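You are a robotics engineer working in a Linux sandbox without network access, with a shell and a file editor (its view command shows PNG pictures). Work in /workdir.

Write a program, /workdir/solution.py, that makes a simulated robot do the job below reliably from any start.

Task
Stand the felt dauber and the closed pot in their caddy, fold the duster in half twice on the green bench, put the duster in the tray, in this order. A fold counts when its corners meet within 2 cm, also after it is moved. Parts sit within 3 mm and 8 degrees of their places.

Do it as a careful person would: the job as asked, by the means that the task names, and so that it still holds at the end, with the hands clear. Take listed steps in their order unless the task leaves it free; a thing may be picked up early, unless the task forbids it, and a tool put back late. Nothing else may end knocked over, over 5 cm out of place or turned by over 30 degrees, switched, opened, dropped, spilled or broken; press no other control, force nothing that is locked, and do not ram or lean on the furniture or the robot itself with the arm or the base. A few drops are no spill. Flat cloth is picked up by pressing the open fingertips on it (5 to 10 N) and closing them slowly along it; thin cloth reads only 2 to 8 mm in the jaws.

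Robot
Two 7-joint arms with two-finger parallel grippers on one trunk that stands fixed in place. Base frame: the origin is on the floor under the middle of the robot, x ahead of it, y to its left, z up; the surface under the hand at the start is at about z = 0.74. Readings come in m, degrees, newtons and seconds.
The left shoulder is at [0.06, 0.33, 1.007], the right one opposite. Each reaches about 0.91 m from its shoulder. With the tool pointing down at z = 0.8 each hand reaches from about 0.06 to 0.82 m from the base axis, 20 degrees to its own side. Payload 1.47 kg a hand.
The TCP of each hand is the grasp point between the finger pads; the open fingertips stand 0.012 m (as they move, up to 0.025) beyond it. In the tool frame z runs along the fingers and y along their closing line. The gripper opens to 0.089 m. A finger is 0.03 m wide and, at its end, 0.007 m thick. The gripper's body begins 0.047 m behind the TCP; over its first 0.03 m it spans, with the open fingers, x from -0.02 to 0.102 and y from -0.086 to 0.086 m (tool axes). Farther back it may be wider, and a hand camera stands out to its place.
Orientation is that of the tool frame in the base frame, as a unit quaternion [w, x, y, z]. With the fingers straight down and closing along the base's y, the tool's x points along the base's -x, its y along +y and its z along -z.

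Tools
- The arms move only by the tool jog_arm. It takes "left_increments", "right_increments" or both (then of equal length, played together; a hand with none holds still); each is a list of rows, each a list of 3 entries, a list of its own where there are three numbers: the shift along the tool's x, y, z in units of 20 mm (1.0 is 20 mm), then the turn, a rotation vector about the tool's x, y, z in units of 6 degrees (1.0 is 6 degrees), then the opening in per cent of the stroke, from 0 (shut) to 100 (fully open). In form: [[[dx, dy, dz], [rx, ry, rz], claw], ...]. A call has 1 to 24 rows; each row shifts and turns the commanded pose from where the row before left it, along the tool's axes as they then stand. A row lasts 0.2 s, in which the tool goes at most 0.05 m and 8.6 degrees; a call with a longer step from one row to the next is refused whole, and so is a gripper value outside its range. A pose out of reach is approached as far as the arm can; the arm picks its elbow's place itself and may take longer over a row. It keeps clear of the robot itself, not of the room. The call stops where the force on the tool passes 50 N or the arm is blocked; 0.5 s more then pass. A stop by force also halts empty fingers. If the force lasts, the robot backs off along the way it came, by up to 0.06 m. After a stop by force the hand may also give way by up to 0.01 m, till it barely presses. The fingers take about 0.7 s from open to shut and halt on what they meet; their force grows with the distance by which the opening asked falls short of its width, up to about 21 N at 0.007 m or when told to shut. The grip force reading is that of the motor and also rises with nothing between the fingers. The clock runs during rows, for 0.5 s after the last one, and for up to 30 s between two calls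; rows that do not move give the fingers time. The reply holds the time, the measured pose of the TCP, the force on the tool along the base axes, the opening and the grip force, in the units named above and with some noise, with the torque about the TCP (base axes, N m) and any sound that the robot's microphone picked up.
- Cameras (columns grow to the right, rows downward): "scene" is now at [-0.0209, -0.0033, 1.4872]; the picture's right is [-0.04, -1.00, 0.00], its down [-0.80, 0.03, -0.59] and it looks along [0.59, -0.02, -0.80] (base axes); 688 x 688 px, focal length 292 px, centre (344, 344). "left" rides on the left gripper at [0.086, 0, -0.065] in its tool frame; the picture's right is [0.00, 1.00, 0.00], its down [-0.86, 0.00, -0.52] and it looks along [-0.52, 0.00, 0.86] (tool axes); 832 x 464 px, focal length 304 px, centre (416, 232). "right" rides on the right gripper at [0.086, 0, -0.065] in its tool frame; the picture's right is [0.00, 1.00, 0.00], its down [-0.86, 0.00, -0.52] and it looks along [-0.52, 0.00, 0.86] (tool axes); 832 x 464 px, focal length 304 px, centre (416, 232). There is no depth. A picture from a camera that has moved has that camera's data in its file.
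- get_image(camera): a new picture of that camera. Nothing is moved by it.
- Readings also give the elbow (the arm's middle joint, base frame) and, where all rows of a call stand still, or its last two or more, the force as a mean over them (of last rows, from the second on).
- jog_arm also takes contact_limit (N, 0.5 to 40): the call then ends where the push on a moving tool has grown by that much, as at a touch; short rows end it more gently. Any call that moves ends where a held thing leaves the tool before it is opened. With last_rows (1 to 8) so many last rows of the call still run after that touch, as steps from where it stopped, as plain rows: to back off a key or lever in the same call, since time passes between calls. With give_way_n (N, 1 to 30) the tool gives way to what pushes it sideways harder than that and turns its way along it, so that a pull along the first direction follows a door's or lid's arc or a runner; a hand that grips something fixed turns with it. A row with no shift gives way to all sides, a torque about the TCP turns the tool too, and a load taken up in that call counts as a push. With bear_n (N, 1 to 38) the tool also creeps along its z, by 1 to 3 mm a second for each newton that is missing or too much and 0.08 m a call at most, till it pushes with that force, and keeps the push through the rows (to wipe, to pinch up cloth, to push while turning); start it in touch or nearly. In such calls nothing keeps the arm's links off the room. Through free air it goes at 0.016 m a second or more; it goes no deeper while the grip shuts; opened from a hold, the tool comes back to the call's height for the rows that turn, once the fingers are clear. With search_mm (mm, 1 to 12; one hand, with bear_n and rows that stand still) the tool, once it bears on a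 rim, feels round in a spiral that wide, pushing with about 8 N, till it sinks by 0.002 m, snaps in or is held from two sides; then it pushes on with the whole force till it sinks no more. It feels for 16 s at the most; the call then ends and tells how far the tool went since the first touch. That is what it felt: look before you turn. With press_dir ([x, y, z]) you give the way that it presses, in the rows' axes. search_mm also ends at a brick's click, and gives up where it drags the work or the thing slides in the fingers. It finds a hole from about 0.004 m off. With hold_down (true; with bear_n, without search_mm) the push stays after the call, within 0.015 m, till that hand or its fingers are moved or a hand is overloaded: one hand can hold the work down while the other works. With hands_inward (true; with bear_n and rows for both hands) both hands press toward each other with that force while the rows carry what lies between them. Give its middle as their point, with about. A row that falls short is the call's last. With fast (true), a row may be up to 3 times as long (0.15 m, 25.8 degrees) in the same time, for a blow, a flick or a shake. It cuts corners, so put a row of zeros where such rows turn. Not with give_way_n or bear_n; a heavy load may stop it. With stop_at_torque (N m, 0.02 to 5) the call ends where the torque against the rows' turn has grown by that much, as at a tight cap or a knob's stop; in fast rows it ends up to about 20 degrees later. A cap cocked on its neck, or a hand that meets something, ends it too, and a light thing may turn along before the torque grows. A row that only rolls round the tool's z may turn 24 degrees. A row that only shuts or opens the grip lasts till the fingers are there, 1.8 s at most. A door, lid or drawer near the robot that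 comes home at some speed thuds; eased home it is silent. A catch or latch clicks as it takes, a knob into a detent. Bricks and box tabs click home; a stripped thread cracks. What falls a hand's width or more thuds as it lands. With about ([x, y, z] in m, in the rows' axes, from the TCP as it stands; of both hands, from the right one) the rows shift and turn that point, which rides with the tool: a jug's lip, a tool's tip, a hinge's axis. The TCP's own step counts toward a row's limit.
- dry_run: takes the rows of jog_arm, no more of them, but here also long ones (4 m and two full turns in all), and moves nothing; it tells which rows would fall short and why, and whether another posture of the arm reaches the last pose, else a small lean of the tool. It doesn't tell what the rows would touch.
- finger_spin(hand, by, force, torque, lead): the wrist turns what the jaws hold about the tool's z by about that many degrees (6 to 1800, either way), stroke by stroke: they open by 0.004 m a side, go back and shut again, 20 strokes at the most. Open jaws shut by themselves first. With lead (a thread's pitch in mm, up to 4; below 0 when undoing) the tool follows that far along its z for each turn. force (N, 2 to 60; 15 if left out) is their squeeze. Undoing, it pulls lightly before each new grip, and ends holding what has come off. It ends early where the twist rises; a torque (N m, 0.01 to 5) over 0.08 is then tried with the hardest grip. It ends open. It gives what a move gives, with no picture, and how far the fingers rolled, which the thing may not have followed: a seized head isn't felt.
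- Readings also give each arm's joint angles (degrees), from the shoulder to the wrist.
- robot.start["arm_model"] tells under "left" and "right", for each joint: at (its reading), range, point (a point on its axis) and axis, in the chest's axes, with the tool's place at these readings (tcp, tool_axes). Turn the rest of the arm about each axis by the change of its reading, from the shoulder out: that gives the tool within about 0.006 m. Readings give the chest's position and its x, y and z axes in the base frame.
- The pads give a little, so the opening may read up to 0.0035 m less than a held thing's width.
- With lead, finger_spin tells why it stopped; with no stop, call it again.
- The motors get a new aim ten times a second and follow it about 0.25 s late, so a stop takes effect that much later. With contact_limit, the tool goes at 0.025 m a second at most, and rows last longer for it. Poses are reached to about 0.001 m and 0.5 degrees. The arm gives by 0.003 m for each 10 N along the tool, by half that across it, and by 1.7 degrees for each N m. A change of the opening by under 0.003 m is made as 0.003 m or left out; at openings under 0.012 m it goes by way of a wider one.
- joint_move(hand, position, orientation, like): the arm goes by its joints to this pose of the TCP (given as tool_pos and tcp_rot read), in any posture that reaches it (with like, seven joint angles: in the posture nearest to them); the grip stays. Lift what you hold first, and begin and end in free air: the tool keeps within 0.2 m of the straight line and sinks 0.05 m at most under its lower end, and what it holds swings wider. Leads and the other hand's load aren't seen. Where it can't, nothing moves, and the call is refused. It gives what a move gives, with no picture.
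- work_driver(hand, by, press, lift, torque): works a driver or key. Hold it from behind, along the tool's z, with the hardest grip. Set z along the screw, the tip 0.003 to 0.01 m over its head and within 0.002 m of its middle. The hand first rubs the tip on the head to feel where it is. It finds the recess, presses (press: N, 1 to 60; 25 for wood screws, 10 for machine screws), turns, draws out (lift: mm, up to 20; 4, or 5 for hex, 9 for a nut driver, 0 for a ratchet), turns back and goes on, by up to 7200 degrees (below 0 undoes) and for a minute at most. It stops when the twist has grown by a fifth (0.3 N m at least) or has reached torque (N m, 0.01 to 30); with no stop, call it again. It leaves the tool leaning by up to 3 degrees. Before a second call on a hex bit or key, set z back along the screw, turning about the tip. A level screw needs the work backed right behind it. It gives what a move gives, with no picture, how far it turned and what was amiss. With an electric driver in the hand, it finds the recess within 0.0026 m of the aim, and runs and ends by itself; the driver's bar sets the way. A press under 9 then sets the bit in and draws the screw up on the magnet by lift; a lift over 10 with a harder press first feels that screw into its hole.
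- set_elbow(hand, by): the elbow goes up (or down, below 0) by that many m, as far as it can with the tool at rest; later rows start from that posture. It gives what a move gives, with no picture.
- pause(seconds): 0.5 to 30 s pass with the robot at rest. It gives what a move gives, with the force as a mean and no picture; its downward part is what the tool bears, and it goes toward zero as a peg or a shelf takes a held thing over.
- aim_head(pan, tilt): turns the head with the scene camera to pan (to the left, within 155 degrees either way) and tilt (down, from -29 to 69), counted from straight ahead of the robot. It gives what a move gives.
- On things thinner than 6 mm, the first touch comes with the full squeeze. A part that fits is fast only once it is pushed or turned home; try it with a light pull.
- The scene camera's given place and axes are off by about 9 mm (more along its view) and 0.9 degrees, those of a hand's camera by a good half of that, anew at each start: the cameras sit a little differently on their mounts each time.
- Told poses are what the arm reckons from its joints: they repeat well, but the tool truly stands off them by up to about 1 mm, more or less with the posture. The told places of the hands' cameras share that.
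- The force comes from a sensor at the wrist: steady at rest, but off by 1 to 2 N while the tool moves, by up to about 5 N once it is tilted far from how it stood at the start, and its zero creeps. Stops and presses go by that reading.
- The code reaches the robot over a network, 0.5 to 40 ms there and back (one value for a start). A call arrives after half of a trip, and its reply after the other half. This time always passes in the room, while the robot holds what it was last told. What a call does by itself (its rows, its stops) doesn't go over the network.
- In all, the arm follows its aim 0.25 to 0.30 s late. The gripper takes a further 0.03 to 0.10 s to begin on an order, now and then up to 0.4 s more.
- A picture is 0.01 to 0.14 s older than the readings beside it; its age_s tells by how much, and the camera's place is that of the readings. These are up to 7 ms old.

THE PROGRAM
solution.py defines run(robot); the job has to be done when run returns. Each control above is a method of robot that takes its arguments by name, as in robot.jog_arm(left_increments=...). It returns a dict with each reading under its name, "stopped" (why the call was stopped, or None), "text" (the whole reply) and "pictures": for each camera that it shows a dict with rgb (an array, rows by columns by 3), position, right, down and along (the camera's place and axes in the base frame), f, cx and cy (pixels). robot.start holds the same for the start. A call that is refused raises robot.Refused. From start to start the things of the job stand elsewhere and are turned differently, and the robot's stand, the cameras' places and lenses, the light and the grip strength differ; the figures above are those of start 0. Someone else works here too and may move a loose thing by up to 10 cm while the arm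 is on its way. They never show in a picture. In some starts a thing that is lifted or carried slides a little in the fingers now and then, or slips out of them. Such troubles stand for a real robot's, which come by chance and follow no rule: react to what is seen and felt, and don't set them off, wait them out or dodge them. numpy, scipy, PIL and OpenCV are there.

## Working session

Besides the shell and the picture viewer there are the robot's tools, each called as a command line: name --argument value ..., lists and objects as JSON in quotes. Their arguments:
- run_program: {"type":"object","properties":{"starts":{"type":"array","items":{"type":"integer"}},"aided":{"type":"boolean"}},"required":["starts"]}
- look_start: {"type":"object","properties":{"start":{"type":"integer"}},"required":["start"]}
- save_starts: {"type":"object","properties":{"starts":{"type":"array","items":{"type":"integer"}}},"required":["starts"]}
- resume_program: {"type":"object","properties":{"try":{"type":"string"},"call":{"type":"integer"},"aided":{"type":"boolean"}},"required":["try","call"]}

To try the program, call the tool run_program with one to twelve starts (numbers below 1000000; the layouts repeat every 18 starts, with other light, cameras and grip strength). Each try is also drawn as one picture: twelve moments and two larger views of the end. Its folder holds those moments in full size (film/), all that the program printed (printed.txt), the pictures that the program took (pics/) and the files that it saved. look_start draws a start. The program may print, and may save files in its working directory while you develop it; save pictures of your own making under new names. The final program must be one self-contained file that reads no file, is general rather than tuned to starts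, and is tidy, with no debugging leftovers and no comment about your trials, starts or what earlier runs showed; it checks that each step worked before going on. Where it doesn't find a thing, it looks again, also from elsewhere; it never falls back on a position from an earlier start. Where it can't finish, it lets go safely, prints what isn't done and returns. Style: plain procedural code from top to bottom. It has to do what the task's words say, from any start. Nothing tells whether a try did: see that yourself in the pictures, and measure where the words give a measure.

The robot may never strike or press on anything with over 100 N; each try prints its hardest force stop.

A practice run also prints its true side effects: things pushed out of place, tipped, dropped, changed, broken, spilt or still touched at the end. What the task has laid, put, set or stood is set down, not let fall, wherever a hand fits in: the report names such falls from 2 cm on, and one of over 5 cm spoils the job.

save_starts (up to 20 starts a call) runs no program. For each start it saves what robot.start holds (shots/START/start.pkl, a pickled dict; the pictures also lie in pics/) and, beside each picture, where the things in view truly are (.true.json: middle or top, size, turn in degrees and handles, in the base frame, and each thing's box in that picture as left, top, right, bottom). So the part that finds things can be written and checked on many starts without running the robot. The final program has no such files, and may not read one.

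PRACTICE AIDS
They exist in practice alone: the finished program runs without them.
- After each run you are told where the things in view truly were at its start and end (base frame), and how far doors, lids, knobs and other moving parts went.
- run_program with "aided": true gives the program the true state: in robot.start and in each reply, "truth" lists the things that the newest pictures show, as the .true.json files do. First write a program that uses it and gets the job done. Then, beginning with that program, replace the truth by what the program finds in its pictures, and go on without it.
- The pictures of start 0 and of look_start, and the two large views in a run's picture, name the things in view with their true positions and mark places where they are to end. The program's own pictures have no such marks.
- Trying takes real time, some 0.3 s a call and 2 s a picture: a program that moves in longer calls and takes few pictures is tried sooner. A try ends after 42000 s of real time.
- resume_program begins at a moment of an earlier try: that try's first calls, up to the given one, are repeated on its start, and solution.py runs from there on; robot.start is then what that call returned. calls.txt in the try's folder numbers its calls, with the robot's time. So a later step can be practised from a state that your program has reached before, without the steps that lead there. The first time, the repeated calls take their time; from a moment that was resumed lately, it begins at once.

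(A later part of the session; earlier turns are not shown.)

run_program --starts '[55,56,57,58,59,60,61,62,63,64,65,66]' --aided true

```text
start 55: the program ran to its end; ended at 537 s after 298 calls; force stops 0; side effects: none; picture: runs/071_start55/film.png
truly, at the start (base frame, m): caddy middle [0.397, -0.249, 0.748], turned -96.0 degrees; turned pot middle [0.304, -0.088, 0.759], turned -106.0 degrees; turned lid middle [0.295, -0.236, 0.756], turned -151.0 degrees; felt dauber middle [0.398, -0.358, 0.767], turned 32.0 degrees; duster middle [0.403, 0.031, 0.756], its own corners [[0.436, 0.053, 0.741], [0.491, -0.007, 0.764], [0.294, -0.011, 0.741], [0.383, 0.107, 0.741]], 26% lying open; green bench top [0.59, -0.37, 0.74], turned 180.0 degrees; tray top [0.581, -0.246, 0.745], turned -82.0 degrees; maple pillar middle [0.362, -0.423, 0.822], turned -90.0 degrees; maple pillar middle [0.362, -0.471, 0.822], turned -90.0 degrees; maple pillar middle [0.362, -0.519, 0.822], turned -90.0 degrees; red candle middle [0.308, -0.423, 0.78], turned -90.0 degrees; maple pillar middle [0.362, -0.567, 0.822], turned -90.0 degrees; red candle middle [0.308, -0.471, 0.78], turned -90.0 degrees; red candle middle [0.308, -0.519, 0.78], turned -90.0 degrees; pillar rack middle [0.335, -0.495, 0.752], turned -90.0 degrees; vane wheel middle [0.528, -0.48, 0.763], turned -90.0 degrees
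truly, at the end (base frame, m): caddy middle [0.398, -0.249, 0.748], turned -96.0 degrees; turned pot middle [0.401, -0.221, 0.763], turned -106.0 degrees; turned lid middle [0.402, -0.221, 0.79], turned -151.0 degrees; felt dauber middle [0.393, -0.291, 0.771], turned 33.0 degrees; duster middle [0.573, -0.238, 0.748], its own corners [[0.623, -0.155, 0.746], [0.633, -0.153, 0.75], [0.635, -0.154, 0.75], [0.628, -0.17, 0.771]], 25% lying open; green bench top [0.59, -0.37, 0.74], turned 180.0 degrees; tray top [0.582, -0.246, 0.745], turned -82.0 degrees; maple pillar middle [0.362, -0.567, 0.822], turned -90.0 degrees; maple pillar middle [0.362, -0.519, 0.822], turned -90.0 degrees; maple pillar middle [0.362, -0.471, 0.822], turned -90.0 degrees; maple pillar middle [0.362, -0.423, 0.822], turned -90.0 degrees; red candle middle [0.308, -0.567, 0.78], turned -90.0 degrees; red candle middle [0.308, -0.519, 0.78], turned -90.0 degrees; postal carton back wall middle [0.43, 0.6, 0.751], turned to 178.0 degrees (shut 90.0, open 0.0); turned tree middle [0.308, -0.646, 0.783], turned -90.0 degrees; red candle middle [0.308, -0.471, 0.78], turned -90.0 degrees
truly, parts that move: postal carton right wall turns from 90 (shut) to 0 (open) degrees: 2 at the start, 2 to 2 on the way, 2 at the end; postal carton back wall turns from 90 (shut) to 0 (open) degrees: 178 at the start, 178 to 178 on the way, 178 at the end; postal carton back bottom flap turns from 90 (shut) to 0 (open) degrees: 0 at the start, 0 to 0 on the way, 0 at the end; postal carton back top flap turns from 90 (shut) to 0 (open) degrees: 0 at the start, 0 to 0 on the way, 0 at the end; postal carton front bottom flap turns from 90 (shut) to 0 (open) degrees: 0 at the start, 0 to 0 on the way, 0 at the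 end; postal carton left wall turns from 90 (shut) to 0 (open) degrees: 2 at the start, 2 to 2 on the way, 2 at the end; postal carton left bottom flap turns from 90 (shut) to 0 (open) degrees: 0 at the start, 0 to 0 on the way, 0 at the end; postal carton left top flap turns from 90 (shut) to 0 (open) degrees: 0 at the start, 0 to 0 on the way, 0 at the end
Done.

start 56: the program ran to its end; ended at 440 s after 254 calls; force stops 0; side effects: none; picture: runs/071_start56/film.png
truly, at the start (base frame, m): caddy middle [0.46, -0.245, 0.748], turned -75.0 degrees; turned pot middle [0.45, -0.071, 0.759], turned 76.0 degrees; turned lid middle [0.348, -0.209, 0.756], turned -109.0 degrees; felt dauber middle [0.335, -0.069, 0.767], turned -178.0 degrees; duster middle [0.507, 0.125, 0.756], its own corners [[0.525, 0.175, 0.741], [0.609, 0.163, 0.755], [0.42, 0.036, 0.741], [0.459, 0.19, 0.741]], 27% lying open; green bench top [0.64, -0.32, 0.74], turned 180.0 degrees; tray top [0.649, -0.207, 0.745], turned -81.0 degrees; maple pillar middle [0.412, -0.373, 0.822], turned -90.0 degrees; maple pillar middle [0.412, -0.421, 0.822], turned -90.0 degrees; red candle middle [0.358, -0.373, 0.78], turned -90.0 degrees; maple pillar middle [0.412, -0.469, 0.822], turned -90.0 degrees; red candle middle [0.358, -0.421, 0.78], turned -90.0 degrees; maple pillar middle [0.412, -0.517, 0.822], turned -90.0 degrees; red candle middle [0.358, -0.469, 0.78], turned -90.0 degrees; pillar rack middle [0.385, -0.445, 0.752], turned -90.0 degrees; tray middle [0.649, -0.207, 0.755], turned -81.0 degrees
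truly, at the end (base frame, m): caddy middle [0.461, -0.245, 0.748], turned -75.0 degrees; turned pot middle [0.455, -0.217, 0.763], turned 171.0 degrees; turned lid middle [0.455, -0.217, 0.79], turned -109.0 degrees; felt dauber middle [0.473, -0.286, 0.771], turned -178.0 degrees; duster middle [0.643, -0.203, 0.748], its own corners [[0.704, -0.127, 0.751], [0.704, -0.117, 0.746], [0.705, -0.117, 0.747], [0.707, -0.118, 0.753]], 26% lying open; green bench top [0.64, -0.32, 0.74], turned 180.0 degrees; tray top [0.649, -0.207, 0.745], turned -81.0 degrees; maple pillar middle [0.412, -0.517, 0.822], turned -90.0 degrees; maple pillar middle [0.412, -0.469, 0.822], turned -90.0 degrees; maple pillar middle [0.412, -0.421, 0.822], turned -90.0 degrees; turned tree middle [0.358, -0.596, 0.783], turned -90.0 degrees; red candle middle [0.358, -0.517, 0.78], turned -90.0 degrees; turned tree middle [0.358, -0.643, 0.783], turned -90.0 degrees; red candle middle [0.358, -0.469, 0.78], turned -90.0 degrees; maple pillar middle [0.412, -0.373, 0.822], turned -90.0 degrees; fan shaft middle [0.358, -0.784, 0.825], turned -90.0 degrees
truly, parts that move: postal carton right bottom flap turns from 90 (shut) to 0 (open) degrees: -0 at the start, -0 to -0 on the way, -0 at the end; postal carton back bottom flap turns from 90 (shut) to 0 (open) degrees: 0 at the start, 0 to 0 on the way, 0 at the end; postal carton right wall turns from 90 (shut) to 0 (open) degrees: 2 at the start, 2 to 2 on the way, 2 at the end; postal carton back wall turns from 90 (shut) to 0 (open) degrees: 178 at the start, 178 to 178 on the way, 178 at the end; postal carton right top flap turns from 90 (shut) to 0 (open) degrees: -0 at the start, -0 to -0 on the way, -0 at the end; postal carton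 back top flap turns from 90 (shut) to 0 (open) degrees: 0 at the start, 0 to 0 on the way, 0 at the end; postal carton front bottom flap turns from 90 (shut) to 0 (open) degrees: 0 at the start, 0 to 0 on the way, 0 at the end; postal carton left bottom flap turns from 90 (shut) to 0 (open) degrees: 0 at the start, 0 to 0 on the way, 0 at the end
Done.

start 57: the program ran to its end; ended at 873 s after 453 calls; force stops 0; side effects: none; picture: runs/071_start57/film.png
truly, at the start (base frame, m): caddy middle [0.4, -0.1, 0.748], turned -90.0 degrees; turned pot middle [0.301, -0.05, 0.759], turned 38.0 degrees; turned lid middle [0.372, 0.063, 0.756], turned -110.0 degrees; felt dauber middle [0.384, -0.203, 0.767], turned 22.0 degrees; duster middle [0.463, 0.233, 0.756], its own corners [[0.508, 0.251, 0.741], [0.549, 0.168, 0.761], [0.335, 0.225, 0.741], [0.469, 0.322, 0.741]], 29% lying open; green bench top [0.59, -0.22, 0.74], turned 180.0 degrees; tray top [0.589, -0.086, 0.745], turned -80.0 degrees; maple pillar middle [0.362, -0.273, 0.822], turned -90.0 degrees; maple pillar middle [0.362, -0.321, 0.822], turned -90.0 degrees; tray middle [0.589, -0.086, 0.755], turned -80.0 degrees; red candle middle [0.308, -0.273, 0.78], turned -90.0 degrees; maple pillar middle [0.362, -0.369, 0.822], turned -90.0 degrees; red candle middle [0.308, -0.321, 0.78], turned -90.0 degrees; vane wheel middle [0.528, -0.33, 0.763], turned -90.0 degrees; pillar rack middle [0.335, -0.345, 0.752], turned -90.0 degrees; maple pillar middle [0.362, -0.417, 0.822], turned -90.0 degrees
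truly, at the end (base frame, m): caddy middle [0.4, -0.101, 0.748], turned -90.0 degrees; turned pot middle [0.4, -0.072, 0.763], turned 38.0 degrees; turned lid middle [0.4, -0.072, 0.79], turned -117.0 degrees; felt dauber middle [0.4, -0.143, 0.771], turned 20.0 degrees; duster middle [0.591, -0.083, 0.748], its own corners [[0.648, -0.004, 0.757], [0.649, 0.001, 0.761], [0.647, 0.003, 0.746], [0.645, 0.007, 0.746]], 26% lying open; green bench top [0.59, -0.22, 0.74], turned 180.0 degrees; tray top [0.589, -0.086, 0.745], turned -80.0 degrees; fan shaft middle [0.308, -0.684, 0.825], turned -90.0 degrees; maple pillar middle [0.362, -0.417, 0.822], turned -90.0 degrees; red tape gun middle [0.454, 0.55, 0.769], turned 0.0 degrees; turned tree middle [0.308, -0.543, 0.783], turned -90.0 degrees; turned tree middle [0.308, -0.59, 0.783], turned -90.0 degrees; turned tree middle [0.308, -0.496, 0.783], turned -90.0 degrees; turned tree middle [0.308, -0.637, 0.783], turned -90.0 degrees; maple pillar middle [0.362, -0.369, 0.822], turned -90.0 degrees; pyramid base middle [0.495, -0.54, 0.755], turned -90.0 degrees
truly, parts that move: postal carton back wall turns from 90 (shut) to 0 (open) degrees: 178 at the start, 178 to 178 on the way, 178 at the end; postal carton back bottom flap turns from 90 (shut) to 0 (open) degrees: 0 at the start, 0 to 0 on the way, 0 at the end; postal carton back top flap turns from 90 (shut) to 0 (open) degrees: 0 at the start, 0 to 0 on the way, 0 at the end
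Done.

start 58: the program ran to its end; ended at 1057 s after 540 calls; force stops 0; side effects: none; picture: runs/071_start58/film.png
truly, at the start (base frame, m): caddy middle [0.517, -0.281, 0.748], turned -90.0 degrees; turned pot middle [0.507, -0.072, 0.759], turned 168.0 degrees; turned lid middle [0.422, -0.22, 0.756], turned -19.0 degrees; felt dauber middle [0.38, -0.343, 0.767], turned 67.0 degrees; duster middle [0.518, 0.072, 0.76], its own corners [[0.546, 0.123, 0.741], [0.608, 0.043, 0.754], [0.413, 0.011, 0.741], [0.496, 0.153, 0.742]], 26% lying open; green bench top [0.69, -0.37, 0.74], turned 180.0 degrees; tray top [0.699, -0.223, 0.745], turned -75.0 degrees; maple pillar middle [0.462, -0.423, 0.822], turned -90.0 degrees; maple pillar middle [0.462, -0.471, 0.822], turned -90.0 degrees; maple pillar middle [0.462, -0.519, 0.822], turned -90.0 degrees; maple pillar middle [0.462, -0.567, 0.822], turned -90.0 degrees; red candle middle [0.408, -0.423, 0.78], turned -90.0 degrees; red candle middle [0.408, -0.471, 0.78], turned -90.0 degrees; red candle middle [0.408, -0.519, 0.78], turned -90.0 degrees; pillar rack middle [0.435, -0.495, 0.752], turned -90.0 degrees; red candle middle [0.408, -0.567, 0.78], turned -90.0 degrees
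truly, at the end (base frame, m): caddy middle [0.519, -0.281, 0.748], turned -90.0 degrees; turned pot middle [0.519, -0.252, 0.763], turned 168.0 degrees; turned lid middle [0.519, -0.252, 0.79], turned -19.0 degrees; felt dauber middle [0.519, -0.324, 0.771], turned 67.0 degrees; duster middle [0.453, 0.09, 0.742], its own corners [[0.525, -0.071, 0.741], [0.527, -0.059, 0.754], [0.525, 0.248, 0.741], [0.528, 0.241, 0.741]], 50% lying open; green bench top [0.69, -0.37, 0.74], turned 180.0 degrees; tray top [0.699, -0.223, 0.745], turned -75.0 degrees; maple pillar middle [0.462, -0.567, 0.822], turned -90.0 degrees; maple pillar middle [0.462, -0.519, 0.822], turned -90.0 degrees; maple pillar middle [0.462, -0.471, 0.822], turned -90.0 degrees; maple pillar middle [0.462, -0.423, 0.822], turned -90.0 degrees; red candle middle [0.408, -0.567, 0.78], turned -90.0 degrees; red candle middle [0.408, -0.519, 0.78], turned -90.0 degrees; turned tree middle [0.408, -0.646, 0.783], turned -90.0 degrees; red candle middle [0.408, -0.471, 0.78], turned -90.0 degrees; turned tree middle [0.408, -0.693, 0.783], turned -90.0 degrees
truly, parts that move: postal carton back bottom flap turns from 90 (shut) to 0 (open) degrees: 0 at the start, 0 to 0 on the way, 0 at the end; postal carton right bottom flap turns from 90 (shut) to 0 (open) degrees: -0 at the start, -0 to -0 on the way, -0 at the end; postal carton back wall turns from 90 (shut) to 0 (open) degrees: 178 at the start, 178 to 178 on the way, 178 at the end; postal carton back top flap turns from 90 (shut) to 0 (open) degrees: 0 at the start, 0 to 0 on the way, 0 at the end; postal carton front bottom flap turns from 90 (shut) to 0 (open) degrees: 0 at the start, 0 to 0 on the way, 0 at the end; postal carton left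 bottom flap turns from 90 (shut) to 0 (open) degrees: 0 at the start, 0 to 0 on the way, 0 at the end; postal carton left wall turns from 90 (shut) to 0 (open) degrees: 2 at the start, 2 to 2 on the way, 2 at the end; postal carton left top flap turns from 90 (shut) to 0 (open) degrees: 0 at the start, 0 to 0 on the way, 0 at the end
Not done: time.

start 59: the program ran to its end; ended at 1051 s after 551 calls; force stops 0; side effects: none; picture: runs/071_start59/film.png
truly, at the start (base frame, m): caddy middle [0.511, -0.266, 0.748], turned -82.0 degrees; turned pot middle [0.378, -0.12, 0.759], turned 31.0 degrees; turned lid middle [0.373, -0.261, 0.756], turned -38.0 degrees; felt dauber middle [0.516, -0.116, 0.767], turned -38.0 degrees; duster middle [0.598, 0.041, 0.76], its own corners [[0.625, 0.08, 0.742], [0.69, 0.018, 0.755], [0.502, -0.021, 0.741], [0.567, 0.115, 0.742]], 26% lying open; green bench top [0.69, -0.37, 0.74], turned 180.0 degrees; tray top [0.707, -0.244, 0.745], turned -70.0 degrees; maple pillar middle [0.462, -0.423, 0.822], turned -90.0 degrees; maple pillar middle [0.462, -0.471, 0.822], turned -90.0 degrees; maple pillar middle [0.462, -0.519, 0.822], turned -90.0 degrees; red candle middle [0.408, -0.423, 0.78], turned -90.0 degrees; red candle middle [0.408, -0.471, 0.78], turned -90.0 degrees; maple pillar middle [0.462, -0.567, 0.822], turned -90.0 degrees; pillar rack middle [0.435, -0.495, 0.752], turned -90.0 degrees; red candle middle [0.408, -0.519, 0.78], turned -90.0 degrees; vane wheel middle [0.628, -0.48, 0.763], turned -90.0 degrees
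truly, at the end (base frame, m): caddy middle [0.512, -0.267, 0.748], turned -82.0 degrees; turned pot middle [0.509, -0.239, 0.763], turned 31.0 degrees; turned lid middle [0.509, -0.239, 0.79], turned -38.0 degrees; felt dauber middle [0.518, -0.31, 0.771], turned -38.0 degrees; duster middle [0.67, 0.07, 0.743], its own corners [[0.551, -0.104, 0.746], [0.56, 0.193, 0.741], [0.706, 0.233, 0.742], [0.713, -0.068, 0.745]], 74% lying open; green bench top [0.69, -0.37, 0.74], turned 180.0 degrees; tray top [0.707, -0.244, 0.745], turned -70.0 degrees; maple pillar middle [0.462, -0.567, 0.822], turned -90.0 degrees; maple pillar middle [0.462, -0.519, 0.822], turned -90.0 degrees; maple pillar middle [0.462, -0.471, 0.822], turned -90.0 degrees; maple pillar middle [0.462, -0.423, 0.822], turned -90.0 degrees; red candle middle [0.408, -0.567, 0.78], turned -90.0 degrees; red candle middle [0.408, -0.519, 0.78], turned -90.0 degrees; turned tree middle [0.408, -0.646, 0.783], turned -90.0 degrees; red candle middle [0.408, -0.471, 0.78], turned -90.0 degrees; turned tree middle [0.408, -0.693, 0.783], turned -90.0 degrees
truly, parts that move: postal carton back bottom flap turns from 90 (shut) to 0 (open) degrees: 0 at the start, 0 to 0 on the way, 0 at the end; postal carton right bottom flap turns from 90 (shut) to 0 (open) degrees: -0 at the start, -0 to -0 on the way, -0 at the end; postal carton back wall turns from 90 (shut) to 0 (open) degrees: 178 at the start, 178 to 178 on the way, 178 at the end; postal carton back top flap turns from 90 (shut) to 0 (open) degrees: 0 at the start, 0 to 0 on the way, 0 at the end; postal carton front bottom flap turns from 90 (shut) to 0 (open) degrees: 0 at the start, 0 to 0 on the way, 0 at the end; postal carton left bottom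 flap turns from 90 (shut) to 0 (open) degrees: 0 at the start, 0 to 0 on the way, 0 at the end; postal carton left wall turns from 90 (shut) to 0 (open) degrees: 2 at the start, 2 to 2 on the way, 2 at the end
Not done: time.

start 60: the program ran to its end; ended at 1037 s after 557 calls; force stops 0; side effects: none; picture: runs/071_start60/film.png
truly, at the start (base frame, m): caddy middle [0.502, -0.127, 0.748], turned -113.0 degrees; turned pot middle [0.394, -0.167, 0.759], turned 98.0 degrees; turned lid middle [0.402, -0.294, 0.756], turned -164.0 degrees; felt dauber middle [0.409, -0.109, 0.767], turned 7.0 degrees; duster middle [0.532, 0.132, 0.764], its own corners [[0.552, 0.165, 0.74], [0.623, 0.13, 0.757], [0.443, 0.057, 0.742], [0.479, 0.193, 0.741]], 25% lying open; green bench top [0.69, -0.32, 0.74], turned 180.0 degrees; tray top [0.704, -0.176, 0.745], turned -94.0 degrees; maple pillar middle [0.462, -0.373, 0.822], turned -90.0 degrees; maple pillar middle [0.462, -0.421, 0.822], turned -90.0 degrees; red candle middle [0.408, -0.373, 0.78], turned -90.0 degrees; maple pillar middle [0.462, -0.469, 0.822], turned -90.0 degrees; red candle middle [0.408, -0.421, 0.78], turned -90.0 degrees; maple pillar middle [0.462, -0.517, 0.822], turned -90.0 degrees; red candle middle [0.408, -0.469, 0.78], turned -90.0 degrees; pillar rack middle [0.435, -0.445, 0.752], turned -90.0 degrees; red candle middle [0.408, -0.517, 0.78], turned -90.0 degrees
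truly, at the end (base frame, m): caddy middle [0.503, -0.126, 0.748], turned -113.0 degrees; turned pot middle [0.514, -0.1, 0.763], turned 98.0 degrees; turned lid middle [0.514, -0.1, 0.79], turned -165.0 degrees; felt dauber middle [0.486, -0.166, 0.771], turned 7.0 degrees; duster middle [0.618, 0.14, 0.742], its own corners [[0.782, 0.283, 0.75], [0.537, 0.297, 0.741], [0.482, -0.007, 0.741], [0.743, -0.017, 0.747]], 87% lying open; green bench top [0.69, -0.32, 0.74], turned 180.0 degrees; tray top [0.704, -0.176, 0.745], turned -94.0 degrees; maple pillar middle [0.462, -0.517, 0.822], turned -90.0 degrees; maple pillar middle [0.462, -0.469, 0.822], turned -90.0 degrees; maple pillar middle [0.462, -0.421, 0.822], turned -90.0 degrees; turned tree middle [0.408, -0.596, 0.783], turned -90.0 degrees; red candle middle [0.408, -0.517, 0.78], turned -90.0 degrees; turned tree middle [0.408, -0.643, 0.783], turned -90.0 degrees; red candle middle [0.408, -0.469, 0.78], turned -90.0 degrees; fan shaft middle [0.408, -0.784, 0.825], turned -90.0 degrees; maple pillar middle [0.462, -0.373, 0.822], turned -90.0 degrees
truly, parts that move: postal carton right bottom flap turns from 90 (shut) to 0 (open) degrees: -0 at the start, -0 to -0 on the way, -0 at the end; postal carton back bottom flap turns from 90 (shut) to 0 (open) degrees: 0 at the start, 0 to 0 on the way, 0 at the end; postal carton right wall turns from 90 (shut) to 0 (open) degrees: 2 at the start, 2 to 2 on the way, 2 at the end; postal carton back wall turns from 90 (shut) to 0 (open) degrees: 178 at the start, 178 to 178 on the way, 178 at the end; postal carton right top flap turns from 90 (shut) to 0 (open) degrees: -0 at the start, -0 to -0 on the way, -0 at the end; postal carton back top flap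 turns from 90 (shut) to 0 (open) degrees: 0 at the start, 0 to 0 on the way, 0 at the end; postal carton front bottom flap turns from 90 (shut) to 0 (open) degrees: 0 at the start, 0 to 0 on the way, 0 at the end; postal carton left bottom flap turns from 90 (shut) to 0 (open) degrees: 0 at the start, 0 to 0 on the way, 0 at the end
Not done: time.

start 61: the program ran to its end; ended at 1034 s after 525 calls; force stops 2, the hardest at 60 N; side effects: none; picture: runs/071_start61/film.png
truly, at the start (base frame, m): caddy middle [0.339, -0.058, 0.748], turned 94.0 degrees; turned pot middle [0.253, -0.005, 0.759], turned 162.0 degrees; turned lid middle [0.343, -0.228, 0.756], turned 124.0 degrees; felt dauber middle [0.246, -0.236, 0.767], turned 8.0 degrees; duster middle [0.428, 0.191, 0.76], its own corners [[0.462, 0.236, 0.741], [0.516, 0.152, 0.756], [0.332, 0.146, 0.741], [0.406, 0.27, 0.742]], 26% lying open; green bench top [0.54, -0.27, 0.74], turned 180.0 degrees; tray top [0.563, -0.161, 0.745], turned -93.0 degrees; maple pillar middle [0.312, -0.323, 0.822], turned -90.0 degrees; maple pillar middle [0.312, -0.371, 0.822], turned -90.0 degrees; tray middle [0.563, -0.161, 0.755], turned -93.0 degrees; vane wheel middle [0.478, -0.38, 0.763], turned -90.0 degrees; maple pillar middle [0.312, -0.419, 0.822], turned -90.0 degrees; red candle middle [0.258, -0.323, 0.78], turned -90.0 degrees; red candle middle [0.258, -0.371, 0.78], turned -90.0 degrees; maple pillar middle [0.312, -0.467, 0.822], turned -90.0 degrees; pillar rack middle [0.285, -0.395, 0.752], turned -90.0 degrees
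truly, at the end (base frame, m): caddy middle [0.34, -0.057, 0.748], turned 94.0 degrees; turned pot middle [0.343, -0.084, 0.763], turned 163.0 degrees; turned lid middle [0.343, -0.084, 0.79], turned 124.0 degrees; felt dauber middle [0.337, -0.014, 0.771], turned 12.0 degrees; duster middle [0.4, 0.192, 0.743], its own corners [[0.476, 0.04, 0.755], [0.461, 0.04, 0.754], [0.469, 0.348, 0.741], [0.466, 0.341, 0.755]], 49% lying open; green bench top [0.54, -0.27, 0.74], turned 180.0 degrees; tray top [0.563, -0.161, 0.745], turned -93.0 degrees; maple pillar middle [0.312, -0.467, 0.822], turned -90.0 degrees; red tape gun middle [0.404, 0.5, 0.769], turned 0.0 degrees; maple pillar middle [0.312, -0.419, 0.822], turned -90.0 degrees; pyramid base middle [0.445, -0.59, 0.755], turned -90.0 degrees; fan shaft middle [0.258, -0.734, 0.825], turned -90.0 degrees; turned tree middle [0.258, -0.546, 0.783], turned -90.0 degrees; maple pillar middle [0.312, -0.371, 0.822], turned -90.0 degrees; turned tree middle [0.258, -0.593, 0.783], turned -90.0 degrees; turned tree middle [0.258, -0.64, 0.783], turned -90.0 degrees
truly, parts that move: postal carton right wall turns from 90 (shut) to 0 (open) degrees: 2 at the start, 2 to 2 on the way, 2 at the end; postal carton back wall turns from 90 (shut) to 0 (open) degrees: 178 at the start, 178 to 178 on the way, 178 at the end; postal carton back top flap turns from 90 (shut) to 0 (open) degrees: 0 at the start, 0 to 0 on the way, 0 at the end; postal carton right bottom flap turns from 90 (shut) to 0 (open) degrees: -0 at the start, -0 to -0 on the way, -0 at the end; postal carton back bottom flap turns from 90 (shut) to 0 (open) degrees: 0 at the start, 0 to 0 on the way, 0 at the end; postal carton left wall turns from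 90 (shut) to 0 (open) degrees: 2 at the start, 2 to 2 on the way, 2 at the end; postal carton left top flap turns from 90 (shut) to 0 (open) degrees: 0 at the start, 0 to 0 on the way, 0 at the end
Not done: time.

start 62: the program ran to its end; ended at 1039 s after 539 calls; force stops 0; side effects: none; picture: runs/071_start62/film.png
truly, at the start (base frame, m): caddy middle [0.555, -0.335, 0.748], turned -90.0 degrees; turned pot middle [0.569, -0.099, 0.759], turned 23.0 degrees; turned lid middle [0.452, -0.361, 0.756], turned -164.0 degrees; felt dauber middle [0.513, -0.217, 0.767], turned -41.0 degrees; duster middle [0.57, 0.064, 0.757], its own corners [[0.614, 0.089, 0.741], [0.664, 0.023, 0.756], [0.46, 0.037, 0.741], [0.566, 0.152, 0.741]], 29% lying open; green bench top [0.74, -0.42, 0.74], turned 180.0 degrees; tray top [0.739, -0.306, 0.745], turned -83.0 degrees; maple pillar middle [0.512, -0.473, 0.822], turned -90.0 degrees; maple pillar middle [0.512, -0.521, 0.822], turned -90.0 degrees; maple pillar middle [0.512, -0.569, 0.822], turned -90.0 degrees; red candle middle [0.458, -0.473, 0.78], turned -90.0 degrees; red candle middle [0.458, -0.521, 0.78], turned -90.0 degrees; maple pillar middle [0.512, -0.617, 0.822], turned -90.0 degrees; red candle middle [0.458, -0.569, 0.78], turned -90.0 degrees; pillar rack middle [0.485, -0.545, 0.752], turned -90.0 degrees; red candle middle [0.458, -0.617, 0.78], turned -90.0 degrees
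truly, at the end (base frame, m): caddy middle [0.556, -0.335, 0.748], turned -90.0 degrees; turned pot middle [0.557, -0.307, 0.763], turned 23.0 degrees; turned lid middle [0.557, -0.307, 0.79], turned -164.0 degrees; felt dauber middle [0.557, -0.377, 0.771], turned -41.0 degrees; duster middle [0.736, -0.292, 0.75], its own corners [[0.804, -0.212, 0.748], [0.8, -0.213, 0.746], [0.818, -0.23, 0.752], [0.809, -0.215, 0.747]], 26% lying open; green bench top [0.74, -0.42, 0.74], turned 180.0 degrees; tray top [0.739, -0.306, 0.745], turned -83.0 degrees; maple pillar middle [0.512, -0.569, 0.822], turned -90.0 degrees; maple pillar middle [0.512, -0.521, 0.822], turned -90.0 degrees; maple pillar middle [0.512, -0.617, 0.822], turned -90.0 degrees; maple pillar middle [0.512, -0.473, 0.822], turned -90.0 degrees; red candle middle [0.458, -0.569, 0.78], turned -90.0 degrees; red candle middle [0.458, -0.521, 0.78], turned -90.0 degrees; red candle middle [0.458, -0.617, 0.78], turned -90.0 degrees; red candle middle [0.458, -0.473, 0.78], turned -90.0 degrees; turned tree middle [0.458, -0.696, 0.783], turned -90.0 degrees
truly, parts that move: postal carton back bottom flap turns from 90 (shut) to 0 (open) degrees: 0 at the start, 0 to 0 on the way, 0 at the end; postal carton right bottom flap turns from 90 (shut) to 0 (open) degrees: -0 at the start, -0 to -0 on the way, -0 at the end; postal carton back wall turns from 90 (shut) to 0 (open) degrees: 178 at the start, 178 to 178 on the way, 178 at the end; postal carton front bottom flap turns from 90 (shut) to 0 (open) degrees: 0 at the start, 0 to 0 on the way, 0 at the end; postal carton left bottom flap turns from 90 (shut) to 0 (open) degrees: 0 at the start, 0 to 0 on the way, 0 at the end; postal carton left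 wall turns from 90 (shut) to 0 (open) degrees: 2 at the start, 2 to 2 on the way, 2 at the end; postal carton back top flap turns from 90 (shut) to 0 (open) degrees: 0 at the start, 0 to 0 on the way, 0 at the end; postal carton left top flap turns from 90 (shut) to 0 (open) degrees: 0 at the start, 0 to 0 on the way, 0 at the end
Not done: time.

start 63: the program ran to its end; ended at 1028 s after 516 calls; force stops 0; side effects: none; picture: runs/071_start63/film.png
truly, at the start (base frame, m): caddy middle [0.55, -0.15, 0.748], turned -90.0 degrees; turned pot middle [0.454, -0.072, 0.759], turned 52.0 degrees; turned lid middle [0.629, 0.04, 0.756], turned -150.0 degrees; felt dauber middle [0.463, -0.211, 0.767], turned 125.0 degrees; duster middle [0.57, 0.16, 0.759], its own corners [[0.598, 0.207, 0.743], [0.664, 0.144, 0.766], [0.479, 0.098, 0.741], [0.52, 0.248, 0.743]], 28% lying open; green bench top [0.74, -0.27, 0.74], turned 180.0 degrees; tray top [0.726, -0.149, 0.745], turned -101.0 degrees; maple pillar middle [0.512, -0.323, 0.822], turned -90.0 degrees; red candle middle [0.458, -0.323, 0.78], turned -90.0 degrees; maple pillar middle [0.512, -0.371, 0.822], turned -90.0 degrees; red candle middle [0.458, -0.371, 0.78], turned -90.0 degrees; maple pillar middle [0.512, -0.419, 0.822], turned -90.0 degrees; red candle middle [0.458, -0.419, 0.78], turned -90.0 degrees; pillar rack middle [0.485, -0.395, 0.752], turned -90.0 degrees; maple pillar middle [0.512, -0.467, 0.822], turned -90.0 degrees; tray middle [0.726, -0.149, 0.755], turned -101.0 degrees
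truly, at the end (base frame, m): caddy middle [0.551, -0.15, 0.748], turned -90.0 degrees; turned pot middle [0.552, -0.121, 0.763], turned 52.0 degrees; turned lid middle [0.552, -0.121, 0.79], turned -149.0 degrees; felt dauber middle [0.552, -0.193, 0.771], turned 125.0 degrees; duster middle [0.663, 0.172, 0.741], its own corners [[0.769, 0.325, 0.745], [0.517, 0.331, 0.741], [0.505, 0.02, 0.741], [0.758, 0.018, 0.754]], 89% lying open; green bench top [0.74, -0.27, 0.74], turned 180.0 degrees; tray top [0.726, -0.149, 0.745], turned -101.0 degrees; fan shaft middle [0.458, -0.734, 0.825], turned -90.0 degrees; maple pillar middle [0.512, -0.467, 0.822], turned -90.0 degrees; turned tree middle [0.458, -0.546, 0.783], turned -90.0 degrees; turned tree middle [0.458, -0.593, 0.783], turned -90.0 degrees; turned tree middle [0.458, -0.64, 0.783], turned -90.0 degrees; maple pillar middle [0.512, -0.419, 0.822], turned -90.0 degrees; red candle middle [0.458, -0.467, 0.78], turned -90.0 degrees; turned tree middle [0.458, -0.687, 0.783], turned -90.0 degrees; red candle middle [0.458, -0.419, 0.78], turned -90.0 degrees
truly, parts that move: postal carton back bottom flap turns from 90 (shut) to 0 (open) degrees: 0 at the start, 0 to 0 on the way, 0 at the end; postal carton back wall turns from 90 (shut) to 0 (open) degrees: 178 at the start, 178 to 178 on the way, 178 at the end; postal carton back top flap turns from 90 (shut) to 0 (open) degrees: 0 at the start, 0 to 0 on the way, 0 at the end; postal carton front bottom flap turns from 90 (shut) to 0 (open) degrees: 0 at the start, 0 to 0 on the way, 0 at the end
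Not done: time.

start 64: the program ran to its end; ended at 1036 s after 545 calls; force stops 0; side effects: none; picture: runs/071_start64/film.png
truly, at the start (base frame, m): caddy middle [0.469, -0.256, 0.748], turned -92.0 degrees; turned pot middle [0.392, -0.113, 0.759], turned -137.0 degrees; turned lid middle [0.342, -0.277, 0.756], turned -88.0 degrees; felt dauber middle [0.331, -0.351, 0.767], turned -37.0 degrees; duster middle [0.56, 0.101, 0.76], its own corners [[0.599, 0.137, 0.745], [0.66, 0.079, 0.76], [0.456, 0.049, 0.741], [0.549, 0.181, 0.743]], 28% lying open; green bench top [0.64, -0.37, 0.74], turned 180.0 degrees; tray top [0.647, -0.24, 0.745], turned -88.0 degrees; maple pillar middle [0.412, -0.423, 0.822], turned -90.0 degrees; maple pillar middle [0.412, -0.471, 0.822], turned -90.0 degrees; red candle middle [0.358, -0.423, 0.78], turned -90.0 degrees; maple pillar middle [0.412, -0.519, 0.822], turned -90.0 degrees; red candle middle [0.358, -0.471, 0.78], turned -90.0 degrees; maple pillar middle [0.412, -0.567, 0.822], turned -90.0 degrees; pillar rack middle [0.385, -0.495, 0.752], turned -90.0 degrees; red candle middle [0.358, -0.519, 0.78], turned -90.0 degrees; vane wheel middle [0.578, -0.48, 0.763], turned -90.0 degrees
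truly, at the end (base frame, m): caddy middle [0.469, -0.253, 0.748], turned -93.0 degrees; turned pot middle [0.471, -0.225, 0.763], turned -141.0 degrees; turned lid middle [0.471, -0.225, 0.79], turned -87.0 degrees; felt dauber middle [0.467, -0.296, 0.771], turned -35.0 degrees; duster middle [0.415, 0.075, 0.744], its own corners [[0.538, 0.248, 0.741], [0.303, 0.206, 0.741], [0.321, -0.085, 0.747], [0.565, -0.065, 0.741]], 74% lying open; green bench top [0.64, -0.37, 0.74], turned 180.0 degrees; tray top [0.647, -0.24, 0.745], turned -88.0 degrees; maple pillar middle [0.412, -0.567, 0.822], turned -90.0 degrees; maple pillar middle [0.412, -0.519, 0.822], turned -90.0 degrees; maple pillar middle [0.412, -0.471, 0.822], turned -90.0 degrees; maple pillar middle [0.412, -0.423, 0.822], turned -90.0 degrees; red candle middle [0.358, -0.567, 0.78], turned -90.0 degrees; red candle middle [0.358, -0.519, 0.78], turned -90.0 degrees; turned tree middle [0.358, -0.646, 0.783], turned -90.0 degrees; red candle middle [0.358, -0.471, 0.78], turned -90.0 degrees; postal carton back bottom flap middle [0.391, 0.6, 0.751], turned to 0.0 degrees (shut 90.0, open 0.0)
truly, parts that move: postal carton back bottom flap turns from 90 (shut) to 0 (open) degrees: 0 at the start, 0 to 0 on the way, 0 at the end; postal carton back wall turns from 90 (shut) to 0 (open) degrees: 178 at the start, 178 to 178 on the way, 178 at the end; postal carton back top flap turns from 90 (shut) to 0 (open) degrees: 0 at the start, 0 to 0 on the way, 0 at the end; postal carton left wall turns from 90 (shut) to 0 (open) degrees: 2 at the start, 2 to 2 on the way, 2 at the end
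Not done: time.

start 65: the program ran to its end; ended at 1036 s after 536 calls; force stops 0; side effects: none; picture: runs/071_start65/film.png
truly, at the start (base frame, m): caddy middle [0.335, -0.141, 0.748], turned -95.0 degrees; turned pot middle [0.237, -0.301, 0.759], turned 61.0 degrees; turned lid middle [0.231, -0.189, 0.756], turned -128.0 degrees; felt dauber middle [0.345, -0.034, 0.767], turned 106.0 degrees; duster middle [0.373, 0.157, 0.758], its own corners [[0.406, 0.203, 0.741], [0.467, 0.12, 0.763], [0.27, 0.104, 0.741], [0.341, 0.233, 0.741]], 27% lying open; green bench top [0.54, -0.32, 0.74], turned 180.0 degrees; tray top [0.54, -0.164, 0.745], turned -68.0 degrees; vane wheel middle [0.478, -0.43, 0.763], turned -90.0 degrees; maple pillar middle [0.312, -0.373, 0.822], turned -90.0 degrees; maple pillar middle [0.312, -0.421, 0.822], turned -90.0 degrees; tray middle [0.54, -0.164, 0.755], turned -68.0 degrees; maple pillar middle [0.312, -0.469, 0.822], turned -90.0 degrees; maple pillar middle [0.312, -0.517, 0.822], turned -90.0 degrees; red candle middle [0.258, -0.373, 0.78], turned -90.0 degrees; red candle middle [0.258, -0.421, 0.78], turned -90.0 degrees; pillar rack middle [0.285, -0.445, 0.752], turned -90.0 degrees
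truly, at the end (base frame, m): caddy middle [0.336, -0.144, 0.748], turned -95.0 degrees; turned pot middle [0.339, -0.117, 0.763], turned 64.0 degrees; turned lid middle [0.34, -0.117, 0.79], turned -129.0 degrees; felt dauber middle [0.332, -0.187, 0.771], turned 103.0 degrees; duster middle [0.394, 0.134, 0.742], its own corners [[0.31, 0.299, 0.747], [0.522, 0.275, 0.741], [0.497, -0.039, 0.741], [0.311, 0.022, 0.754]], 81% lying open; green bench top [0.54, -0.32, 0.74], turned 180.0 degrees; tray top [0.54, -0.164, 0.745], turned -68.0 degrees; maple pillar middle [0.312, -0.517, 0.822], turned -90.0 degrees; maple pillar middle [0.312, -0.469, 0.822], turned -90.0 degrees; maple pillar middle [0.312, -0.421, 0.822], turned -90.0 degrees; red tape gun middle [0.404, 0.45, 0.769], turned 0.0 degrees; pyramid base middle [0.445, -0.64, 0.755], turned -90.0 degrees; postal carton right wall middle [0.38, 0.62, 0.744], turned to 2.0 degrees (shut 90.0, open 0.0); postal carton back wall middle [0.38, 0.65, 0.751], turned to 178.0 degrees (shut 90.0, open 0.0); maple pillar middle [0.312, -0.373, 0.822], turned -90.0 degrees; postal carton back top flap middle [0.469, 0.65, 0.751], turned to 0.0 degrees (shut 90.0, open 0.0)
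truly, parts that move: postal carton right wall turns from 90 (shut) to 0 (open) degrees: 2 at the start, 2 to 2 on the way, 2 at the end; postal carton back wall turns from 90 (shut) to 0 (open) degrees: 178 at the start, 178 to 178 on the way, 178 at the end; postal carton back top flap turns from 90 (shut) to 0 (open) degrees: 0 at the start, 0 to 0 on the way, 0 at the end; postal carton right bottom flap turns from 90 (shut) to 0 (open) degrees: -0 at the start, -0 to -0 on the way, -0 at the end; postal carton back bottom flap turns from 90 (shut) to 0 (open) degrees: 0 at the start, 0 to 0 on the way, 0 at the end
Not done: time.

start 66: the program ran to its end; ended at 1024 s after 537 calls; force stops 0; side effects: none; picture: runs/071_start66/film.png
truly, at the start (base frame, m): caddy middle [0.362, -0.191, 0.748], turned -90.0 degrees; turned pot middle [0.374, -0.062, 0.759], turned 154.0 degrees; turned lid middle [0.27, -0.208, 0.756], turned 119.0 degrees; felt dauber middle [0.294, -0.285, 0.767], turned 69.0 degrees; duster middle [0.426, 0.143, 0.76], its own corners [[0.452, 0.2, 0.741], [0.522, 0.138, 0.761], [0.326, 0.075, 0.741], [0.396, 0.222, 0.741]], 27% lying open; green bench top [0.54, -0.32, 0.74], turned 180.0 degrees; tray top [0.554, -0.215, 0.745], turned -93.0 degrees; maple pillar middle [0.312, -0.373, 0.822], turned -90.0 degrees; maple pillar middle [0.312, -0.421, 0.822], turned -90.0 degrees; maple pillar middle [0.312, -0.469, 0.822], turned -90.0 degrees; vane wheel middle [0.478, -0.43, 0.763], turned -90.0 degrees; red candle middle [0.258, -0.373, 0.78], turned -90.0 degrees; maple pillar middle [0.312, -0.517, 0.822], turned -90.0 degrees; tray middle [0.554, -0.215, 0.755], turned -93.0 degrees; pillar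 rack middle [0.285, -0.445, 0.752], turned -90.0 degrees; red candle middle [0.258, -0.517, 0.78], turned -90.0 degrees
truly, at the end (base frame, m): caddy middle [0.362, -0.192, 0.748], turned -90.0 degrees; turned pot middle [0.363, -0.164, 0.763], turned 154.0 degrees; turned lid middle [0.363, -0.164, 0.79], turned 119.0 degrees; felt dauber middle [0.363, -0.235, 0.771], turned 68.0 degrees; duster middle [0.582, 0.095, 0.742], its own corners [[0.686, -0.063, 0.742], [0.491, -0.052, 0.741], [0.457, 0.254, 0.741], [0.68, 0.245, 0.756]], 83% lying open; green bench top [0.54, -0.32, 0.74], turned 180.0 degrees; tray top [0.554, -0.215, 0.745], turned -93.0 degrees; maple pillar middle [0.312, -0.517, 0.822], turned -90.0 degrees; maple pillar middle [0.312, -0.469, 0.822], turned -90.0 degrees; maple pillar middle [0.312, -0.421, 0.822], turned -90.0 degrees; red tape gun middle [0.404, 0.45, 0.769], turned 0.0 degrees; pyramid base middle [0.445, -0.64, 0.755], turned -90.0 degrees; postal carton right wall middle [0.38, 0.62, 0.744], turned to 2.0 degrees (shut 90.0, open 0.0); maple pillar middle [0.312, -0.373, 0.822], turned -90.0 degrees; postal carton back wall middle [0.38, 0.65, 0.751], turned to 178.0 degrees (shut 90.0, open 0.0); turned tree middle [0.258, -0.596, 0.783], turned -90.0 degrees
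truly, parts that move: postal carton right wall turns from 90 (shut) to 0 (open) degrees: 2 at the start, 2 to 2 on the way, 2 at the end; postal carton right top flap turns from 90 (shut) to 0 (open) degrees: -0 at the start, -0 to -0 on the way, -0 at the end; postal carton back wall turns from 90 (shut) to 0 (open) degrees: 178 at the start, 178 to 178 on the way, 178 at the end; postal carton back top flap turns from 90 (shut) to 0 (open) degrees: 0 at the start, 0 to 0 on the way, 0 at the end; postal carton right bottom flap turns from 90 (shut) to 0 (open) degrees: -0 at the start, -0 to -0 on the way, -0 at the end; postal carton back bottom flap turns from 90 (shut) to 0 (open) degrees: 0 at the start, 0 to 0 on the way, 0 at the end; postal carton left wall turns from 90 (shut) to 0 (open) degrees: 2 at the start, 2 to 2 on the way, 2 at the end; postal carton left top flap turns from 90 (shut) to 0 (open) degrees: 0 at the start, 0 to 0 on the way, 0 at the end
Not done: time.
```

```bash
cd /workdir; python3 dev/ls.py 071
```

```text
55 STOP [0:.27] S [1:.83] U [2:.84] U [3:.85] [4:.85] U [5:.86] S [6:1.00] U [7:1.00] F1 [8:.51 g23,43] PE(d42 w4.5>4.5) F2 [9:.26 g43] pat [10:.27 g31] slide [11:.27 g32] PE(d50 w10.5>10.5) draw_in [12:.28 g30] smooth [13:.28 g30] lay_in_tray do_job
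56 [0:.28] S [1:.71] S [2:.91] U [3:1.00] F1 [4:.52 g4,13] PE(d42 w7.2>7.2) F2 [5:.26 g14] pat [6:.26 g12] slide [7:.26 g13] PE(d50 w12.8>12.8) draw_in [8:.27 g19] smooth [9:.27 g11] lay_in_tray do_job
57 [0:.30] S [1:.75] U [2:.83] U [3:.84] [4:.87] U [5:.86] [6:.86] U [7:.85] U [8:.86] lost abandon S [9:.33] S [10:.51] short S [11:.50] S [12:.72] S [13:.91] U [14:.99] F1 [15:.52 g6,14] PE(d42 w6.3>6.3) F2 [16:.26 g20] pat [17:.26 g16] slide [18:.26 g16] PE(d50 w12.6>12.6) draw_in [19:.28 g25] smooth [20:.27 g17] lay_in_tray do_job
58 [0:.27] S [1:.62] S [2:.91] U [3:.99] [4:1.00] U [5:1.00] F1 [6:.53 g7,15] PE(d42 w2.0>2.0) F2 [7:.25 g99] pat [8:.26] abandon S [9:.37] abandon S [10:.32] S [11:.62] S [12:.64] S [13:.89] U [14:.90] U [15:.90] S [16:.88] U [17:.91] [18:.91] U [19:.91] U [20:.91] S [21:.92] U [22:.93] U [23:.99] F1
59 [0:.28] S [1:.49] S [2:.66] S [3:.82] U [4:.85] [5:.86] U [6:.85] U [7:.86] S short short [8:.84] U [9:.82] U [10:.91] [11:.92] U [12:.92] S [13:.77] U [14:.77] U [15:.78] [16:.77] U [17:.78] S [18:.81] U [19:.81] U [20:.81] S [21:.80] U [22:.80] U [23:.81] S
60 [0:.25] S [1:.50] S [2:.81] U [3:.89] [4:.94] U [5:.93] [6:1.00] U [7:.98] [8:1.00] U [9:.99] U [10:1.00] [11:1.01] U [12:1.00] S [13:.91] U [14:.91] U [15:.92] S [16:.82] U [17:.83] U [18:.84] [19:.84] U [20:.84] short S [21:.69] S [22:.85] U [23:.91] [24:.91] U
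61 [0:.27] S [1:.70] S [2:.96] U [3:.99] F1 [4:.51 g2,11] PE(d42 w7.6>7.6) F2 [5:.26 g25] pat [6:.26 g12] slide [7:.26 g12] PE(d50 w2.7>2.7) draw_in [8:.26 g24] smooth [9:.26 g25] lay_in_tray [10:.11 g25] [11:.26 g25] short short S [12:.11 g25] [13:.26 g25] short short S [14:.11 g25] [15:.26 g25] short short S [16:.10 g25] [17:.26 g25] p2.4 K [18:.19] S STOP short STOP [19:.28] S [20:.31] short short S short short [21:.31] p10.4 p6.8 p2.0 K [22:.28] S [23:.60 g85,110] S [24:.93] U [25:1.00] F1
62 [0:.30] S [1:.77] U [2:.82] [3:.83] U [4:.83] [5:.84] U [6:.84] [7:.85] U [8:.85] U [9:.85] S [10:.90] U [11:.90] U [12:.90] S [13:.82] U [14:.81] U [15:.82] [16:.82] U [17:.82] S [18:.83] U [19:.83] U [20:.83] S [21:1.01] F1 [22:.53 g13,18] PE(d42 w7.5>7.5) F2 [23:.27 g18] pat [24:.28 g17] slide [25:.27 g13] PE(d50 w3.5>3.5) draw_in
63 [0:.29] S [1:.78] U [2:.79] U [3:.80] [4:.81] U [5:.81] p1.9,0.0 S short short [6:.81] U [7:.81] U [8:.82] S [9:.87] U [10:.88] [11:.88] U [12:.88] U [13:.88] S [14:.80] U [15:.80] U [16:.80] short S [17:.79] U [18:.78] U [19:.80] [20:.79] U [21:.80] S [22:.92] U [23:.93] U
64 STOP [0:.30] S [1:.78] U [2:.84] U [3:.84] U [4:.84] abandon S [5:.66] abandon S [6:.60] S [7:.87] U [8:.97] [9:.98] U [10:.98] [11:.98] U [12:.98] U [13:.99] S [14:.91] U [15:.91] U [16:.91] S [17:.81] U [18:.81] U [19:.82] U [20:.82] S [21:.75] U [22:.74] S
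65 STOP [0:.26] S [1:.79] U [2:.86] U [3:.85] U [4:.84] S [5:.80] U [6:.80] u [7:.80] S [8:.81] U [9:.81] U [10:.82] S [11:.70] S [12:.78] U [13:.88] U [14:.88] U [15:.90] U [16:.90] S [17:.98] U [18:.99] U [19:.98] U [20:.99] S [21:.81] U [22:.81] U [23:.82] [24:.83] U
66 [0:.27] S [1:.64] S [2:.78] U [3:.85] U [4:.87] [5:.87] U [6:.87] U [7:.87] S [8:.90] U [9:.89] U [10:.90] S [11:.91] U [12:.91] U [13:.91] S [14:.81] U [15:.80] U [16:.80] S [17:.77] U [18:.74] U [19:.79] U [20:.79] S [21:.84] U [22:.84] U [23:.84] S
```

```bash
cd /workdir; cat dev/tl.py; python3 dev/tl.py 071 66:0-17 
```

```text
# tl.py RUN START:k,k-k ... chosen tiles of dbg.jpg
import sys,cv2,numpy as np
T=[]
for a in sys.argv[2:]:
    s,ks=a.split(':'); im=cv2.imread('/workdir/runs/%s_start%s/dbg.jpg'%(sys.argv[1],s))
    for part in ks.split(','):
        r=[int(v) for v in part.split('-')]
        for k in range(r[0],r[-1]+1):
            t=im[k//6*300:k//6*300+300,k%6*300:k%6*300+300].copy()
            if t.shape[0]==300 and t.any(): t=cv2.convertScaleAbs(t,alpha=1.25); cv2.putText(t,'%s:%d'%(s,k),(4,294),0,0.55,(0,255,255),1); T.append(t)
T+=[T[0]*0]*(-len(T)%6)
cv2.imwrite('/workdir/dev/v.jpg',np.vstack([np.hstack(T[i:i+6]) for i in range(0,len(T),6)]))
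```

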